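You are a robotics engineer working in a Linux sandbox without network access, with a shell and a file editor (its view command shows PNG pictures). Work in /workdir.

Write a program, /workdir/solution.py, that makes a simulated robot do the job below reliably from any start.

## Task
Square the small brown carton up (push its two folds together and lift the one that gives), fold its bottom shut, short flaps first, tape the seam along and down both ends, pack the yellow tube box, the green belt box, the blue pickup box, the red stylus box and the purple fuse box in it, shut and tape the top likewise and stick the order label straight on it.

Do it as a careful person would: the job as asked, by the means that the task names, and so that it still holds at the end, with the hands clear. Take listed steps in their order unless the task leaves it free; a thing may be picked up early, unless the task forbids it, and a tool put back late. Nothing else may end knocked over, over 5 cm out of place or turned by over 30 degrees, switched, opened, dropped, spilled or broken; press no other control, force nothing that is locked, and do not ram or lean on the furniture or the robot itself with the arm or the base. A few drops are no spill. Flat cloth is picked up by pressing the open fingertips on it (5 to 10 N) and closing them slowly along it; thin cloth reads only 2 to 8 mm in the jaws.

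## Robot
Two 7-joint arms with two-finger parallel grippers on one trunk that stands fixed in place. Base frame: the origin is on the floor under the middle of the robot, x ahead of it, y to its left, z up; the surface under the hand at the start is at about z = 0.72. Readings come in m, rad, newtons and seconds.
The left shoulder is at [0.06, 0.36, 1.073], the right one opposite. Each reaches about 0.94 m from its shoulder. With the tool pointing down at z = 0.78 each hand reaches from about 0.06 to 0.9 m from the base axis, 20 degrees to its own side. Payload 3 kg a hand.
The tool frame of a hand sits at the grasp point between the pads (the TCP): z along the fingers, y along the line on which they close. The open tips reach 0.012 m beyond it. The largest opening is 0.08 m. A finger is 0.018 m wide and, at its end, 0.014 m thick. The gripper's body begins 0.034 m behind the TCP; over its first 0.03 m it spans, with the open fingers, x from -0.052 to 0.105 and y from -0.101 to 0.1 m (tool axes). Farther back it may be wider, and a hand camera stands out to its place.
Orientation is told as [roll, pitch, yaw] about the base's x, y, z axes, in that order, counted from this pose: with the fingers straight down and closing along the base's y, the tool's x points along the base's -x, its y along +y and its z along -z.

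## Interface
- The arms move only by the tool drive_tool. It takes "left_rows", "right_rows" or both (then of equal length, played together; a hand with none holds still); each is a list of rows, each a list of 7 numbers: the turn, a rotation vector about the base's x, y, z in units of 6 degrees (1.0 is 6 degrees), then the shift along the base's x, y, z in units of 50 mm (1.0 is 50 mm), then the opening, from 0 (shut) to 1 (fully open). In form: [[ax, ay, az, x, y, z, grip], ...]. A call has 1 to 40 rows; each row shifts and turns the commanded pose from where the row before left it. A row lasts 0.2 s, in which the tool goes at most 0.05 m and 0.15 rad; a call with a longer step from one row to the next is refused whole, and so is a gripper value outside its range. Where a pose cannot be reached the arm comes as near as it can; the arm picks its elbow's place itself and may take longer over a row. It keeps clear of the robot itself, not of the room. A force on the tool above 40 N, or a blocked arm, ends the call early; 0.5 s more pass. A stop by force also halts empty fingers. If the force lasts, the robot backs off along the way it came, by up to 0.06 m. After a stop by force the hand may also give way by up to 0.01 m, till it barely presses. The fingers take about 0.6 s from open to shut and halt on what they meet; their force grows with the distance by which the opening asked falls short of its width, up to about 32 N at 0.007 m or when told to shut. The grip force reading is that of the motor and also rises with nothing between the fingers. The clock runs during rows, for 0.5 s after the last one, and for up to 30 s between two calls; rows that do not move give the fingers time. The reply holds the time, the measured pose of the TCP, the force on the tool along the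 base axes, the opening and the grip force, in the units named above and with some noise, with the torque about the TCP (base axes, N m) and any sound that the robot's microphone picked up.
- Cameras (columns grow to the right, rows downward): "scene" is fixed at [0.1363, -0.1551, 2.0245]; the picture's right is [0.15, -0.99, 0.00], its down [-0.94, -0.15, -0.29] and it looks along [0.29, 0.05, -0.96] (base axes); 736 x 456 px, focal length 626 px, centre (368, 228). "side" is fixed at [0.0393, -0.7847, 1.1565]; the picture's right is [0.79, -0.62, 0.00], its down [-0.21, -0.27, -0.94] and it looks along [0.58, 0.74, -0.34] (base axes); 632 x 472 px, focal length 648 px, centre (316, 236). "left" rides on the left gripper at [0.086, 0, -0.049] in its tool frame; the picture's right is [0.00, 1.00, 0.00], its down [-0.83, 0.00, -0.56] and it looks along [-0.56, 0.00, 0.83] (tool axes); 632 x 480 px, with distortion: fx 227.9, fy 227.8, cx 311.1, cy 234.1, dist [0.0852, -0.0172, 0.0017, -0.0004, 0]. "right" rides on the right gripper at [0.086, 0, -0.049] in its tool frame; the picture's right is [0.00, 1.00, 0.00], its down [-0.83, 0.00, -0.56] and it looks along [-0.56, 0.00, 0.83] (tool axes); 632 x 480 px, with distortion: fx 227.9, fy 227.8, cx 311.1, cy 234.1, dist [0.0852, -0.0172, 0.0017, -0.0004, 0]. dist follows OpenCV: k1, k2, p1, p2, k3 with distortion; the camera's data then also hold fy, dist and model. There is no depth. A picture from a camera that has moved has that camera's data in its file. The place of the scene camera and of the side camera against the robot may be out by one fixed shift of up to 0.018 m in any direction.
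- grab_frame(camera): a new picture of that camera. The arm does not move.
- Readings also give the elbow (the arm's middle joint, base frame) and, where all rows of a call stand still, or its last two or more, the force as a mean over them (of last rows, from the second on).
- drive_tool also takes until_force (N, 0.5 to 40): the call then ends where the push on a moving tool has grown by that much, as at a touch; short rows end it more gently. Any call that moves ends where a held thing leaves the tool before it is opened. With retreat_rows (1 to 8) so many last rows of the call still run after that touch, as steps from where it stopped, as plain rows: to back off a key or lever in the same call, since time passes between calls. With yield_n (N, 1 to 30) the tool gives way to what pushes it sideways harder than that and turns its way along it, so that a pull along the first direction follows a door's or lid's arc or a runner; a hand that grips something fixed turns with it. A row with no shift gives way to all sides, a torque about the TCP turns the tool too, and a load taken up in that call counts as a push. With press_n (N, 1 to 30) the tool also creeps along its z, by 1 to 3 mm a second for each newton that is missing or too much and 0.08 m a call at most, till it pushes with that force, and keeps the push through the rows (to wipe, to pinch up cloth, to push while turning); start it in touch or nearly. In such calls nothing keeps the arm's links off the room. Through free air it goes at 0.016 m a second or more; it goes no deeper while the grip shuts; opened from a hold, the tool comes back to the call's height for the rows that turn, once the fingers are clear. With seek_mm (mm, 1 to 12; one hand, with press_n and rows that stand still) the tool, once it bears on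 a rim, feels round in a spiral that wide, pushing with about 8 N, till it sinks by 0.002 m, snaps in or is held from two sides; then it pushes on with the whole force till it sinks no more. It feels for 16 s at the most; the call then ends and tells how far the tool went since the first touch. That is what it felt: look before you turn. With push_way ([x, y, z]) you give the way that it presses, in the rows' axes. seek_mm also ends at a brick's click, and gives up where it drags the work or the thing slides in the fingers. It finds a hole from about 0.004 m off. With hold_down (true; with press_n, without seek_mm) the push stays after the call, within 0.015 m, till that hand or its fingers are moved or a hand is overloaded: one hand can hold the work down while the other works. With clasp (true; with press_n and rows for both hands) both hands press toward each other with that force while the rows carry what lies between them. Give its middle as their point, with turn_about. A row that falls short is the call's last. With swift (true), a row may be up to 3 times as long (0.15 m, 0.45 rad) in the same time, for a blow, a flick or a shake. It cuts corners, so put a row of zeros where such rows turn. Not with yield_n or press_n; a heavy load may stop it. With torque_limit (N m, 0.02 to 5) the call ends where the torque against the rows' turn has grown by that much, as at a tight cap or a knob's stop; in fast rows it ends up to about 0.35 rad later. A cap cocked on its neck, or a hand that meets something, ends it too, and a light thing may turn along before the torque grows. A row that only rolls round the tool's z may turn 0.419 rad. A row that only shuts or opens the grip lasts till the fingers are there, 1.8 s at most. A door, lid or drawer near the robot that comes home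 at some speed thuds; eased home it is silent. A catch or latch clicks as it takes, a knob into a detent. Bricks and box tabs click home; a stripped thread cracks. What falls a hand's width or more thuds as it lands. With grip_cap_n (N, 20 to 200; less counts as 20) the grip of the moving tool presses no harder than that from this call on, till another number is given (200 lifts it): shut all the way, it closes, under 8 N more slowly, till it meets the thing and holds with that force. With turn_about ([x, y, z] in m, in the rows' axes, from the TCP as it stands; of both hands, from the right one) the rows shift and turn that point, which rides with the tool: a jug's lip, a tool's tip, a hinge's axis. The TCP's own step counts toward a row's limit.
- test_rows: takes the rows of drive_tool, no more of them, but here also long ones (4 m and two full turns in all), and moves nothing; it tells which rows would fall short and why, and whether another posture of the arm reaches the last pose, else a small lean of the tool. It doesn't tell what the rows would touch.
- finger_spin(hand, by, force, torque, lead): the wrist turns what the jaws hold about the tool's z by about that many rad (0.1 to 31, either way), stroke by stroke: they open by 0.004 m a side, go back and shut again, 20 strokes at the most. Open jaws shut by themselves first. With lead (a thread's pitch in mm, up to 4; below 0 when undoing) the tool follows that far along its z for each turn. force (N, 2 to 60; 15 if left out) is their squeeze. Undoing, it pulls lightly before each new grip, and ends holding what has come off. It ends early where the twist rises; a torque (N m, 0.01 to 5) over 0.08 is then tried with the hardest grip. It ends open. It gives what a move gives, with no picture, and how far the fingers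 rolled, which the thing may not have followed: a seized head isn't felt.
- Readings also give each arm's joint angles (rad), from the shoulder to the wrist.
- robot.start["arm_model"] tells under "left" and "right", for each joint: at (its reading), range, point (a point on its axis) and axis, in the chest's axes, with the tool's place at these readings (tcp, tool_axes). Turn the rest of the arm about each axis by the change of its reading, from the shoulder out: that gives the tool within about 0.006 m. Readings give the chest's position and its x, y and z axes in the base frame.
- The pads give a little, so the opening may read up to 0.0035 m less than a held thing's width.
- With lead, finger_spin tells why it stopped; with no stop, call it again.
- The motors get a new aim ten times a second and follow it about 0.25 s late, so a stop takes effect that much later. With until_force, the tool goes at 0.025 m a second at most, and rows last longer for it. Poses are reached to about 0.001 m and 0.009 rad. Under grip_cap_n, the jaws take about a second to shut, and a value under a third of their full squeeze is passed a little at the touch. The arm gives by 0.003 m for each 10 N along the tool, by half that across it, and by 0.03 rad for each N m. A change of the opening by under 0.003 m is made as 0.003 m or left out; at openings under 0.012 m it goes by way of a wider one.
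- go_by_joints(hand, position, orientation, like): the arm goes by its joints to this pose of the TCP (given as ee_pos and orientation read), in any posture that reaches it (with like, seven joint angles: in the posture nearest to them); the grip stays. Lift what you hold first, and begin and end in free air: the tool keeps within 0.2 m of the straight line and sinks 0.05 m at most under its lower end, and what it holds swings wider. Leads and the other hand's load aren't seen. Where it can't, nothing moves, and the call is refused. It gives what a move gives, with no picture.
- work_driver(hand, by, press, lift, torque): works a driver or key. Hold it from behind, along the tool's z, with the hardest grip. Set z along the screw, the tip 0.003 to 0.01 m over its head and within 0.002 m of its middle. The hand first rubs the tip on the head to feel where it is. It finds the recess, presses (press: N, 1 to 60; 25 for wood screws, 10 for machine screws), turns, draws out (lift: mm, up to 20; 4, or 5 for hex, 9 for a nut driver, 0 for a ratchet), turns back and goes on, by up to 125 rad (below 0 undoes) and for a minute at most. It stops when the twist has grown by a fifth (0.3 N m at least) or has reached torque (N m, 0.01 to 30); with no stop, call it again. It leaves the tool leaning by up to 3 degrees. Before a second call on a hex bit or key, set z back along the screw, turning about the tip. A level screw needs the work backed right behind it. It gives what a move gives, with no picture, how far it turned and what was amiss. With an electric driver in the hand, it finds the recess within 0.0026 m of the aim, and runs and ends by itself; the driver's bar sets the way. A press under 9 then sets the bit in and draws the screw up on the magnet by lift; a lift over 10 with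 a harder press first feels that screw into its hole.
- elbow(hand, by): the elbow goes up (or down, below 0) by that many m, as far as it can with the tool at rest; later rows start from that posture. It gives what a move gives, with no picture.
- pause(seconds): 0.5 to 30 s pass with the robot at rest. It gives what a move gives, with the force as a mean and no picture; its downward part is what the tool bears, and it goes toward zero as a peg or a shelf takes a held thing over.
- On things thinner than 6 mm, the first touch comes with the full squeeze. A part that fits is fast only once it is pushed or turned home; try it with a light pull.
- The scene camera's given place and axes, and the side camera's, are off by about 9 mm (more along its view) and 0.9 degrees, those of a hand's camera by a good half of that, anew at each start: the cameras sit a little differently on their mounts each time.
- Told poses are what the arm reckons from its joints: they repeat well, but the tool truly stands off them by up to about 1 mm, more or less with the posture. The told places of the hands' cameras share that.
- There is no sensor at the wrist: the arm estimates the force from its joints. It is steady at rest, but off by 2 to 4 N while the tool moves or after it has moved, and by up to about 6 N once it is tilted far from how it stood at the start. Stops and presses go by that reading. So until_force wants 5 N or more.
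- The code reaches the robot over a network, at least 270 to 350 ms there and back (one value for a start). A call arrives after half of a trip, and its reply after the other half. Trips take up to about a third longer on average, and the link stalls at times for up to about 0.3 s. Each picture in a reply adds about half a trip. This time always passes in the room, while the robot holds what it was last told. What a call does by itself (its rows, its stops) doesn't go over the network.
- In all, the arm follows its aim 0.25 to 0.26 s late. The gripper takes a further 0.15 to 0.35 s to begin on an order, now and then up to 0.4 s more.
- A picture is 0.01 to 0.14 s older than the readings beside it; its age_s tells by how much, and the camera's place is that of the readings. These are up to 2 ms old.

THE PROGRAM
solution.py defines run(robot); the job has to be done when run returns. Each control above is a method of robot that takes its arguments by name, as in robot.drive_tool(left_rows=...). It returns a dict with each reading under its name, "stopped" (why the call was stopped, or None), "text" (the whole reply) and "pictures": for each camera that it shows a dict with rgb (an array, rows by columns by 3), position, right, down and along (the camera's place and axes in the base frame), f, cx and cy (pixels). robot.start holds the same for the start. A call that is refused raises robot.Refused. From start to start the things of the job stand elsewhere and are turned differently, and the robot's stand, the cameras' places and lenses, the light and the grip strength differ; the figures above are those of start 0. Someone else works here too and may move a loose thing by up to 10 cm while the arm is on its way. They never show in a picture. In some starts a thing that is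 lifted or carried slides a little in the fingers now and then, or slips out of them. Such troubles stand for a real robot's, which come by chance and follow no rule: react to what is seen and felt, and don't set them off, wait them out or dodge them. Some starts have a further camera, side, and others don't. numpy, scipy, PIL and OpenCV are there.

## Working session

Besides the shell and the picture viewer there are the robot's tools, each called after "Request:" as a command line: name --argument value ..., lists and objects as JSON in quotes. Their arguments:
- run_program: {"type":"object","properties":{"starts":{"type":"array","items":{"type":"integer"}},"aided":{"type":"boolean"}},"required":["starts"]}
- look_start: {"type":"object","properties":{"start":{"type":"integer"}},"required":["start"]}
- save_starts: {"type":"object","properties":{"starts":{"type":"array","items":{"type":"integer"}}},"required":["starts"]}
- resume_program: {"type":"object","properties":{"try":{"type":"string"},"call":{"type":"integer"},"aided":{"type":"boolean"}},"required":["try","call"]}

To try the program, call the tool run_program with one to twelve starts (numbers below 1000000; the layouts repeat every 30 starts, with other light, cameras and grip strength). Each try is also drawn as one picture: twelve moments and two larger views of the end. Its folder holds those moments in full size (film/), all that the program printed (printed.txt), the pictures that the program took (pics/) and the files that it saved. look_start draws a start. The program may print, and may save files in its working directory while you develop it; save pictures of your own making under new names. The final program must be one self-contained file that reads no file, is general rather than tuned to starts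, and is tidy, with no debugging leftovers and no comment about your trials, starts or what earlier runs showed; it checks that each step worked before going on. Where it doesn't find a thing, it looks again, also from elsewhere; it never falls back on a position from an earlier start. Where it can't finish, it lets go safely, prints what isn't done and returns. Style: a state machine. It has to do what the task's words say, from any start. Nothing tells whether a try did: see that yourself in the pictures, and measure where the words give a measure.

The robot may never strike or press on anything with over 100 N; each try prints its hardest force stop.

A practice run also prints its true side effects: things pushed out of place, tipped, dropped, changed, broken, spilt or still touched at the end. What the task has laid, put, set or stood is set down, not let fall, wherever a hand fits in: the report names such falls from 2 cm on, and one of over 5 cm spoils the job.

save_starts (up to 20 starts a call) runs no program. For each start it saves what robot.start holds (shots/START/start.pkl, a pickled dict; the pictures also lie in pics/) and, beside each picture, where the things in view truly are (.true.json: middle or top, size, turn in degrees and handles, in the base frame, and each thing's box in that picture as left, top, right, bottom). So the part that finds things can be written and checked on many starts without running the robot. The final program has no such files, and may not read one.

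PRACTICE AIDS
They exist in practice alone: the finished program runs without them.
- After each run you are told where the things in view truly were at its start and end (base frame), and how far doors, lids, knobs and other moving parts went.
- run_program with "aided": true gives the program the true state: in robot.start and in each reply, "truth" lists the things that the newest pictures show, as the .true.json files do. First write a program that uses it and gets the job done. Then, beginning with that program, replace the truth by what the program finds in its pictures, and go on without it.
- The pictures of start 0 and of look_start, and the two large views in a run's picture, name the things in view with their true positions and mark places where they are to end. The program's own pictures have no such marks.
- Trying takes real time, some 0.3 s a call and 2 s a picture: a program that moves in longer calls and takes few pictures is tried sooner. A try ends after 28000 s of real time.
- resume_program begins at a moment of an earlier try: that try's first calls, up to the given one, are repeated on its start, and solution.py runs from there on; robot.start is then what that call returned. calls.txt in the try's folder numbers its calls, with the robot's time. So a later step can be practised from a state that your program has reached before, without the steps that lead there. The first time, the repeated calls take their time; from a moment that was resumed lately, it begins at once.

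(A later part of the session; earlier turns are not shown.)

```bash
cd /workdir; ls; ls runs | tail -5; cat dev/lib.py
```

```text
dev
k
pics
runs
shots
solution.py
start0
tools
v
037_start0
038_start0
039_start0
040_start0
041_start0
import math, time
import numpy as np, cv2
from scipy.spatial.transform import Rotation as Rot, Slerp
CMD={}
R0=np.diag([-1.,1.,-1.])
X,Y,Z=np.eye(3)
def V(*a): return np.array(a,float)
def unit(v): v=np.asarray(v,float); return v/np.linalg.norm(v)
def rot(axis,deg): return Rot.from_rotvec(unit(axis)*math.radians(deg)).as_matrix()
def ori(roll=0,pitch=0,yaw=0): return Rot.from_euler('xyz',[roll,pitch,yaw],degrees=True).as_matrix()@R0
def axes(z,x):
    z=unit(z); x=unit(np.asarray(x,float)-z*np.dot(x,z)); return np.column_stack([x,np.cross(z,x),z])
def rotvec(R): return Rot.from_matrix(R).as_rotvec()
class Bot:
    def __init__(s,robot):
        s.r=robot; s.last=dict(robot.start); s.p={}; s.R={}; s.g={}; s.n=0; s.q=False; s.log={}
        s.sync()
        for h in ('left','right'):
            w=s.last[h+'_gripper_width']
            s.g[h]=0. if s.last[h+'_grasp_force']>5 else min(1,w/0.08)
        if CMD:
            k=max((k for k in CMD if float(k)<=robot.start['t']+0.01),key=float)
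            for h,(p,R,g) in CMD[k].items(): s.p[h],s.R[h],s.g[h]=np.array(p),np.array(R),g
    def pos(s,h): return np.array(s.last[h+'_ee_pos'])
    def ori(s,h): return Rot.from_euler('xyz',s.last[h+'_orientation']).as_matrix()@R0
    def sync(s):
        for h in ('left','right'): s.p[h]=s.pos(h); s.R[h]=s.ori(h)
    def take(s,r,tag=''):
        s.last.update(r); s.n+=1
        s.log[r.get('t')]={h:(s.p[h].tolist(),s.R[h].tolist(),s.g[h]) for h in s.p}
        import json; json.dump(s.log,open('cmd.json','w'))
        extra=[l for l in r['text'].split('\n') if not any(l.startswith(k) for k in ('t:','stops so far','left_','right_','chest','left joints','right joints'))]
        msg=f"[{s.n}] {tag} t={r.get('t')} stop={r['stopped']} {extra if extra else ''}"
        for h in ('left','right'):
            if h+'_ee_pos' in r and (h in tag or 'both' in tag):
                msg+=f"\n     {h[0]} p={r[h+'_ee_pos']} e={np.round((s.pos(h)-s.p[h])*1000,1)} er={np.round(np.degrees(rotvec(s.ori(h)@s.R[h].T)),1)} F={r.get(h+'_mean force',r[h+'_wrist_force'])} T={r[h+'_ft_torque']} w={r[h+'_gripper_width']} gf={r[h+'_grasp_force']}"+(f" q={r[h+'_joint angles']}" if s.q else '')
        print(msg,flush=True)
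        return r
    def move(s,left=None,right=None,v=0.2,w=0.7,hold=0,tag='',**kw):
        """waypoint lists [(p,R,g)], None keeps"""
        W={h:([x] if isinstance(x,tuple) else list(x)) for h,x in (('left',left),('right',right)) if x is not None}
        n=max(len(x) for x in W.values()); rows={h:[] for h in W}
        for k in range(n):
            seg={}; m=1
            for h,x in W.items():
                p,R,g=(tuple(x[k])+(None,None))[:3] if k<len(x) else (None,None,None)
                p=s.p[h] if p is None else np.asarray(p,float); R=s.R[h] if R is None else R; g=s.g[h] if g is None else g
                d=p-s.p[h]; a=rotvec(R@s.R[h].T); seg[h]=(d,a,g)
                m=max(m,math.ceil(np.linalg.norm(d)/((v[k] if isinstance(v,list) else v)*0.2)-1e-6),math.ceil(np.linalg.norm(a)/(w*0.2)-1e-6))
                s.p[h],s.R[h],s.g[h]=p,R,g
            for h,(d,a,g) in seg.items():
                rows[h]+=[[*map(float,np.degrees(a)/6/m),*map(float,d/0.05/m),float(g)]]*m
        for h in W: rows[h]+=[[0,0,0,0,0,0,float(s.g[h])]]*hold
        N=len(next(iter(rows.values())))
        for i in range(0,N,40):
            t0=time.time()
            r=s.r.drive_tool(**{h+'_rows':x[i:i+40] for h,x in rows.items()},**kw)
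            s.take(r,f"{tag} {'+'.join(W)} rows={len(rows[list(W)[0]][i:i+40])} real={time.time()-t0:.1f}")
            if r['stopped'] or 'out of reach' in r['text']:
                for h in W: s.p[h]=s.pos(h); s.R[h]=s.ori(h)
                break
        return r
    def joints(s,h,p,R,like=None):
        o=Rot.from_matrix(R@R0.T).as_euler('xyz')
        kw={} if like is None else dict(like=list(map(float,like)))
        r=s.r.go_by_joints(hand=h,position=list(map(float,p)),orientation=list(map(float,o)),**kw)
        s.p[h]=np.array(p,float); s.R[h]=R
        return s.take(r,'joints '+h)
    def pic(s,cam,name=None):
        r=s.r.grab_frame(camera=cam); s.n+=1
        if 'truth' in r: s.last['truth']=r['truth']
        P=r['pictures'][cam]
        import pickle
        pickle.dump(dict(P,state={k:v for k,v in s.last.items() if k not in('pictures','arm_model')}),open(f'p{s.n:03d}_{cam}.pkl','wb'))
        print(f'[{s.n}] pic {cam} {name or ""}',flush=True)
        return P
    def truth(s,name):
        for t in s.last.get('truth',[]):
            if t['name']==name: return t
    def ang(s):
        T=s.last.get('truth',[]); o=[]
        for t in T:
            n=t['name']
            if n=='small brown carton': o.insert(0,f"C{t['centre']} yaw{t['yaw']} tilt{t['tilt']}")
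            elif 'now' in t: o.append(''.join(w[0] for w in n.split()[3:])+f"={t['now']:.0f}")
        print('     A',' '.join(sorted(o)))
    def theta(s):
        for t in s.last.get('truth',[]):
            if t['name'].endswith(('right wall','left wall')): return t['now']
            if t['name'].endswith('back wall'): return 180-t['now']
    def show(s,*keys):
        for t in s.last.get('truth',[]):
            if any(k in t['name'] for k in keys):
                print('     T',{k:v for k,v in t.items() if k not in ('box','moves','shut_open','handles')})
CAM_P=V(0.086,0,-0.049); CAM_A=V(-0.5635,0,0.8261); CAM_D=V(-0.8261,0,-0.5635)
def view(target,along,down,dist):
    """tool pose whose camera looks at target"""
    a=unit(along); d=unit(np.asarray(down,float)-a*np.dot(down,a))
    Cw=np.column_stack([np.cross(d,a),d,a]); Ct=np.column_stack([np.cross(CAM_D,CAM_A),CAM_D,CAM_A])
    R=Rot.from_matrix(Cw@Ct.T).as_matrix()
    return np.asarray(target)-a*dist-R@CAM_P,R
def gunpose(roller,phi,e):
    tz=V(math.cos(math.radians(phi)),math.sin(math.radians(phi)),0); t=np.cross(Z,tz); e=math.radians(e)
    u=t*math.cos(e)+Z*math.sin(e); n=-t*math.sin(e)+Z*math.cos(e)
    return roller+0.179*u+0.0345*n-0.015*tz, axes(tz,u)
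def clasp(c,psi,gap,tau=30,g=0.2):
    out=[]
    for s in (1,-1):
        R=rot(Y,psi)@rot(X,-s*(90-tau))@ori(yaw=90*s)
        out.append((c+V(0,s*(0.1035+gap),0)-R@V(0.009,0,0.012),R,g))
    return out
def both(b,W,**kw): return b.move(left=[w[0] for w in W],right=[w[1] for w in W],tag='both',**kw)
def azim(a): a=math.radians(a); return V(math.cos(a),math.sin(a),0)
def hand(cam,tilt=0):
    a=math.radians(tilt); return axes(-Z*math.cos(a)-cam*math.sin(a),cam*math.cos(a)-Z*math.sin(a))
def sc(a): a=math.radians(a); return math.sin(a),math.cos(a)
def tip(p,R,g=None,x=0,y=0): return (p-R@V(x,y,0.012),R,g)
def fold_short(b,c,phi,H0,end,skew=5,peak=120):
    L=azim(phi); t=np.cross(Z,L); e=azim(phi-skew); inw=-end*np.cross(Z,e)
    H=V(c[0],c[1],H0)+end*0.102*t+0.03*e; R=hand(e,-12)
    at=lambda d,h: tip(H+inw*d+Z*h,R,0)
    def arc(a):
        s,k=sc(a)
        if a<=90: return at(0.068*s-0.006,0.068*k+0.002-np.interp(a,[0,40,70],[0.003,0.003,0]))
        return at(0.048*s+0.014,0.048*k+0.002)
    A=[15,30,45,60,75,90,105,peak]
    b.move(left=[at(-0.006,0.1),at(-0.006,0.078),arc(0)]+[arc(a) for a in A],v=[0.2,0.1,0.03]+[0.09]*len(A),hold=3,tag='left'); b.ang()
    b.move(left=[arc(105),arc(90),at(0.058,0.03),at(0.058,0.1)],v=[0.1,0.1,0.15,0.2],tag='left'); b.ang()
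def cpose(b,near=110):
    T=b.truth('small brown carton'); phi=T['yaw']+90; L=azim(phi); t=np.cross(Z,L); th=b.theta(); sk=90-th
    c=V(*T['centre'])+0.069*L-t*0.069*math.tan(math.radians(sk)); print('     pose',np.round(c,4),phi,sk); return c,phi,sk
def fold_long(b,c,phi,H0,skew=3):
    L=azim(phi); t=np.cross(Z,L); C=V(c[0],c[1],H0); sk=math.tan(math.radians(skew))
    R=hand(L,12); P=C+0.028*(L-t*sk)
    H=C+Z*0.004-0.069*L-t*0.045
    pre=lambda a: np.interp(a,[0,20,45,70],[0.0055,0.005,0.003,0])
    def arc(a):
        s,k=sc(a); RR=hand(-L,np.interp(a,[0,45],[22,42]))
        if a<=48: return tip(H+L*0.069*s+Z*(0.069*k-pre(a)),RR,0,x=-0.002)
        return tip(H+L*(0.058*s-0.002*k)+Z*(0.058*k+0.002*s-pre(a)),RR,0,x=0.009)
    p,RR,_=arc(0)
    b.move(left=[tip(P+Z*0.1,R,1),tip(P+Z*0.035,R),tip(P+Z*0.001,R,x=0.009)],right=[(p-L*0.05+Z*0.05,RR,0),(p+Z*0.03,RR),(p+Z*0.014,RR)],v=[0.2,0.15,0.08],hold=1,tag='both'); b.ang()
    b.move(right=arc(0),v=0.03,hold=1,tag='both'); b.ang()
    for A in ((8,15),(30,45),(60,)):
        b.move(right=[arc(a) for a in A],v=0.07,tag='both'); b.ang()
    b.move(left=[tip(P+Z*0.04+L*0.005,R,1),tip(P+Z*0.1+L*0.03,R,1)],tag='both'); b.ang()
    b.move(right=[arc(a) for a in (75,88)],v=0.07,tag='both'); b.ang()
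    R2=hand(t,10); H=C+Z*0.004+0.069*L+t*0.075
    def arc2(a):
        s,k=sc(a); return tip(H-L*0.069*s+Z*(0.069*k+0.002*s-pre(a)),R2,0,x=0.009)
    b.move(left=[(arc2(0)[0]+Z*0.04,R2,0),(arc2(0)[0]+Z*0.014,R2,0)],v=[0.2,0.1],w=0.75,tag='both'); b.ang()
    b.move(left=[arc2(a) for a in (0,8,15,30,45)],v=[0.03]+[0.08]*4,tag='both'); b.ang()
    b.move(left=[arc2(a) for a in (60,75,90)],v=0.08,tag='both'); b.ang()
    b.move(left=(b.p['left']-Z*0.004,),v=0.03,hold=2,tag='both'); b.ang()
    b.move(right=[(b.p['right']+Z*0.02-L*0.02,),(b.p['right']+Z*0.08-L*0.15,)],tag='both'); b.ang()
def gun0(roller,phi,e):
    p,R=gunpose(roller,phi,e); return p,R@rot(Z,180)

def claspR(L,side,tau):
    n=side*L; s,k=sc(tau); return axes(-n*k-Z*s,Z*k-n*s)
def turn1(c,phi,tilt=30,p0=-50):
    L=azim(phi); t=np.cross(Z,L); sg=np.sign((rot(L,10)@Z)@-t)
    def W(psi,gap,M,up=0):
        Q=rot(L,sg*psi); out=[]
        for side in (1,-1):
            R=Q@rot(L,sg*p0)@hand(side*L,tilt); P=M+Q@(t*0.06+Z*0.044)+side*L*(0.071+gap)+Z*up
            out.append(tip(P,R,0.4,x=-0.009))
        return out
    return W
def turn2(phi):
    L=azim(phi); t=np.cross(Z,L); sg=np.sign((rot(L,10)@Z)@-t)
    def W(psi,M,back=0):
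        Q=rot(L,sg*psi); return M+Q@(t*(0.0585+back)+L*0.069+Z*0.03),Q@axes(-t,-Z)
    return W
def roll(phi,t0=35,t1=25,half=0.071,sg=1,g=0.25):
    L=azim(phi)
    def W(psi,gap,P,tau=None):
        if tau is None: tau=np.interp(psi,[0,60,120,180],[t0,0,0,-t1])
        out=[]
        for side in (1,-1):
            R=rot(L,sg*psi)@hand(side*L,90-tau)
            out.append(tip(P+side*L*(half+gap+0.009*abs(math.sin(math.radians(tau)))),R,g))
        return out
    return W
def turnA(phi,p=17):
    """corner pinch of the standing carton; psi = pitch of the carton"""
    L=azim(phi); t=np.cross(Z,L); s,k=sc(p); z=-t*k-Z*s
    def W(psi,M,back=0,yaw=0):
        Q=rot(Z,yaw)@rot(L,psi); return M+Q@(t*0.096+L*0.069-Z*0.0345-z*back),Q@axes(z,Z)
    return W
def turnB(phi,p=15,cam=1):
    L=azim(phi); t=np.cross(Z,L); s,k=sc(p); z=-t*k-Z*s
    def W(psi,M,back=0,yaw=0):
        Q=rot(Z,yaw)@rot(L,psi); return M+Q@(t*0.068+L*0.069+Z*0.02-z*back),Q@axes(z,Z*cam)
    return W
def upright(b):
    T=b.truth('small brown carton'); phi=(T['yaw']+90)%180; sk=90-b.theta()
    I=b.truth('small brown carton inside'); t=azim(phi+90); L=azim(phi)
    f=V(*T['centre']); side=np.sign((V(*I['top'])-f)@L)
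    c=f+side*0.069*L+side*t*0.069*math.tan(math.radians(sk))*(1 if T['centre'][2]<0.8 else -1); c[2]=0
    print('     pose',np.round(c,4),phi,sk); return c,phi
def spread(b,c,phi,peak=145):
    L=azim(phi); t=np.cross(Z,L)
    def W(be,gap=0,up=0):
        out=[]; s,k=sc(be); th=np.interp(be,[10,70],[25,10]); r=np.interp(be,[0,45],[0.053,0.045])
        for side in (1,-1):
            n=side*L; P=c+Z*(0.818+up)+n*0.069+r*(n*s+Z*k)+(0.002+gap)*(Z*s-n*k)+t*0.02
            out.append(tip(P,hand(n,th),0,x=0.009 if be<90+th else -0.009))
        return out
    both(b,[W(0,-0.06,0.1),W(0,0.016,0.05),W(0,0.016)],v=[0.2,0.2,0.1],hold=1); b.ang()
    both(b,[W(a) for a in (0,15,30,45,60,80,99,101,120,135,peak)],v=0.09,hold=3); b.pic('side'); b.ang()
    both(b,[W(120),W(101),W(99,0.01),W(99,0.04),W(99,0.04,0.1)],v=0.15); b.pic('side'); b.ang()
def sweep(c,phi,H0,side,a,s,tilt=35,r=0.056,gap=0):
    L=azim(phi); t=np.cross(Z,L); n=side*L; sn,k=sc(a); d=Z*k-n*sn; m=n*k+Z*sn; H=c+Z*H0+n*0.069+t*s; R=hand(n,tilt)
    if a<-tilt: return (H+0.068*d+0.002*m+gap*n-R@V(-0.009,0,0.012-(0.068-r)),R,0)
    return tip(H+r*d+(0.002+gap)*m,R,0,x=-0.009 if a<90-tilt else 0.009)
def close_long(b,c,phi,H0,a0):
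    L=azim(phi); t=np.cross(Z,L); C=c+Z*H0
    R=hand(L,12); P=C+0.028*L-Z*0.004
    S=lambda side,a,s,**k: sweep(c,phi,H0,side,a,s,**k)
    p=S(-1,a0,0.06,gap=0.012)
    b.move(left=[tip(P+Z*0.1,R,1),tip(P+Z*0.035,R),tip(P+Z*0.001,R,x=0.009)],right=[(p[0]-L*0.03+Z*0.1,p[1],0),(p[0]-L*0.015+Z*0.04,),p],v=[0.2,0.15,0.08],hold=1,tag='both'); b.pic('side'); b.ang()
    for A in ((-100,-85,-70),(-55,-36,-20),(0,15),(30,45),(60,)):
        b.move(right=[S(-1,a,np.interp(a,[-70,45],[0.06,-0.08]),tilt=np.interp(a,[0,45],[35,42])) for a in A],v=0.1,tag='both'); b.ang()
    b.move(left=[tip(P+Z*0.04+L*0.005,R,1),tip(P+Z*0.1+L*0.06,R,1)],tag='both'); b.ang()
    p=S(1,a0,0.075,gap=0.012)
    b.move(right=[S(-1,75,-0.08,tilt=30),S(-1,88,-0.08,tilt=12),S(-1,90,-0.08,tilt=12,gap=-0.004)],left=[(p[0]+L*0.03+Z*0.1,p[1],0),(p[0]+L*0.015+Z*0.04,),(p[0]+L*0.01+Z*0.03,)],v=[0.1,0.1,0.03],hold=1,tag='both'); b.ang()
    R2=hand(t,10); H=C+0.069*L+t*0.078
    def arc2(a):
        s,k=sc(a); return tip(H-L*0.069*s+Z*(0.069*k+0.002*s),R2,0,x=0.009)
    b.move(left=[p]+[S(1,a,0.075) for a in (-100,-85,-70,-55,-36,-20)],v=0.1,tag='both'); b.ang()
    b.move(left=[S(1,0,0.075,tilt=30),S(1,15,0.075,tilt=25)],v=0.1,tag='both'); b.ang()
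    s,k=sc(32); Rm=Slerp([0,1],Rot.from_matrix([hand(L,25),R2]))(0.65).as_matrix()
    b.move(left=[tip(H+0.061*(Z*k-L*s)+0.012*(L*k+Z*s),Rm,0),arc2(55)],v=0.1,tag='both'); b.pic('side'); b.ang()
    b.move(left=[arc2(a) for a in (70,80,90)],v=0.08,tag='both'); b.ang()
    b.move(left=(b.p['left']-Z*0.004,),v=0.03,hold=2,tag='both'); b.ang()
    b.move(right=[(b.p['right']+Z*0.03-L*0.01,),(b.p['right']+Z*0.1-L*0.15,)],tag='both'); b.pic('side'); b.ang()
SLOT={'yellow tube box':(-0.036,0.027,-0.008,0),'green belt box':(-0.036,-0.021,-0.008,0),'blue pickup box':(0.036,0.02,0.004,0),'red stylus box':(-0.018,-0.021,0,0.022),'purple fuse box':(0.036,-0.028,0.008,0)}
def pack(b,c,phi,name,T):
    L=azim(phi); t=np.cross(Z,L); s,l,off,base=SLOT[name]; sz=T['size']; R=ori(yaw=T['yaw']); Rp=hand(t*-np.sign(s))
    P=V(*T['centre']); P[2]+=sz[2]/2+0.012-0.010; P+=R[:,0]*abs(off)
    zt=max(0.787,0.738+base+sz[2]+0.003); Q=c+t*s+L*l; g=(sz[1]+0.016)/0.08
    b.move(left=[(V(P[0],P[1],0.96),R,g),(P+Z*0.02,),(P,)],v=[0.25,0.2,0.05],tag='')
    b.move(left=(None,None,0),hold=4,grip_cap_n=20,tag='left')
    b.move(left=[(V(P[0],P[1],0.93),),(Q+Z*0.93,Rp),(Q+Z*(zt+0.014),),(Q+Z*zt,)],v=[0.2,0.25,0.15,0.04],hold=1,tag='left'); b.ang()
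    b.move(left=(None,None,(b.last['left_gripper_width']+0.008)/0.08),hold=2,tag='left')
    b.move(left=(Q+Z*0.93,),tag=''); b.pic('left'); b.show(name)
```

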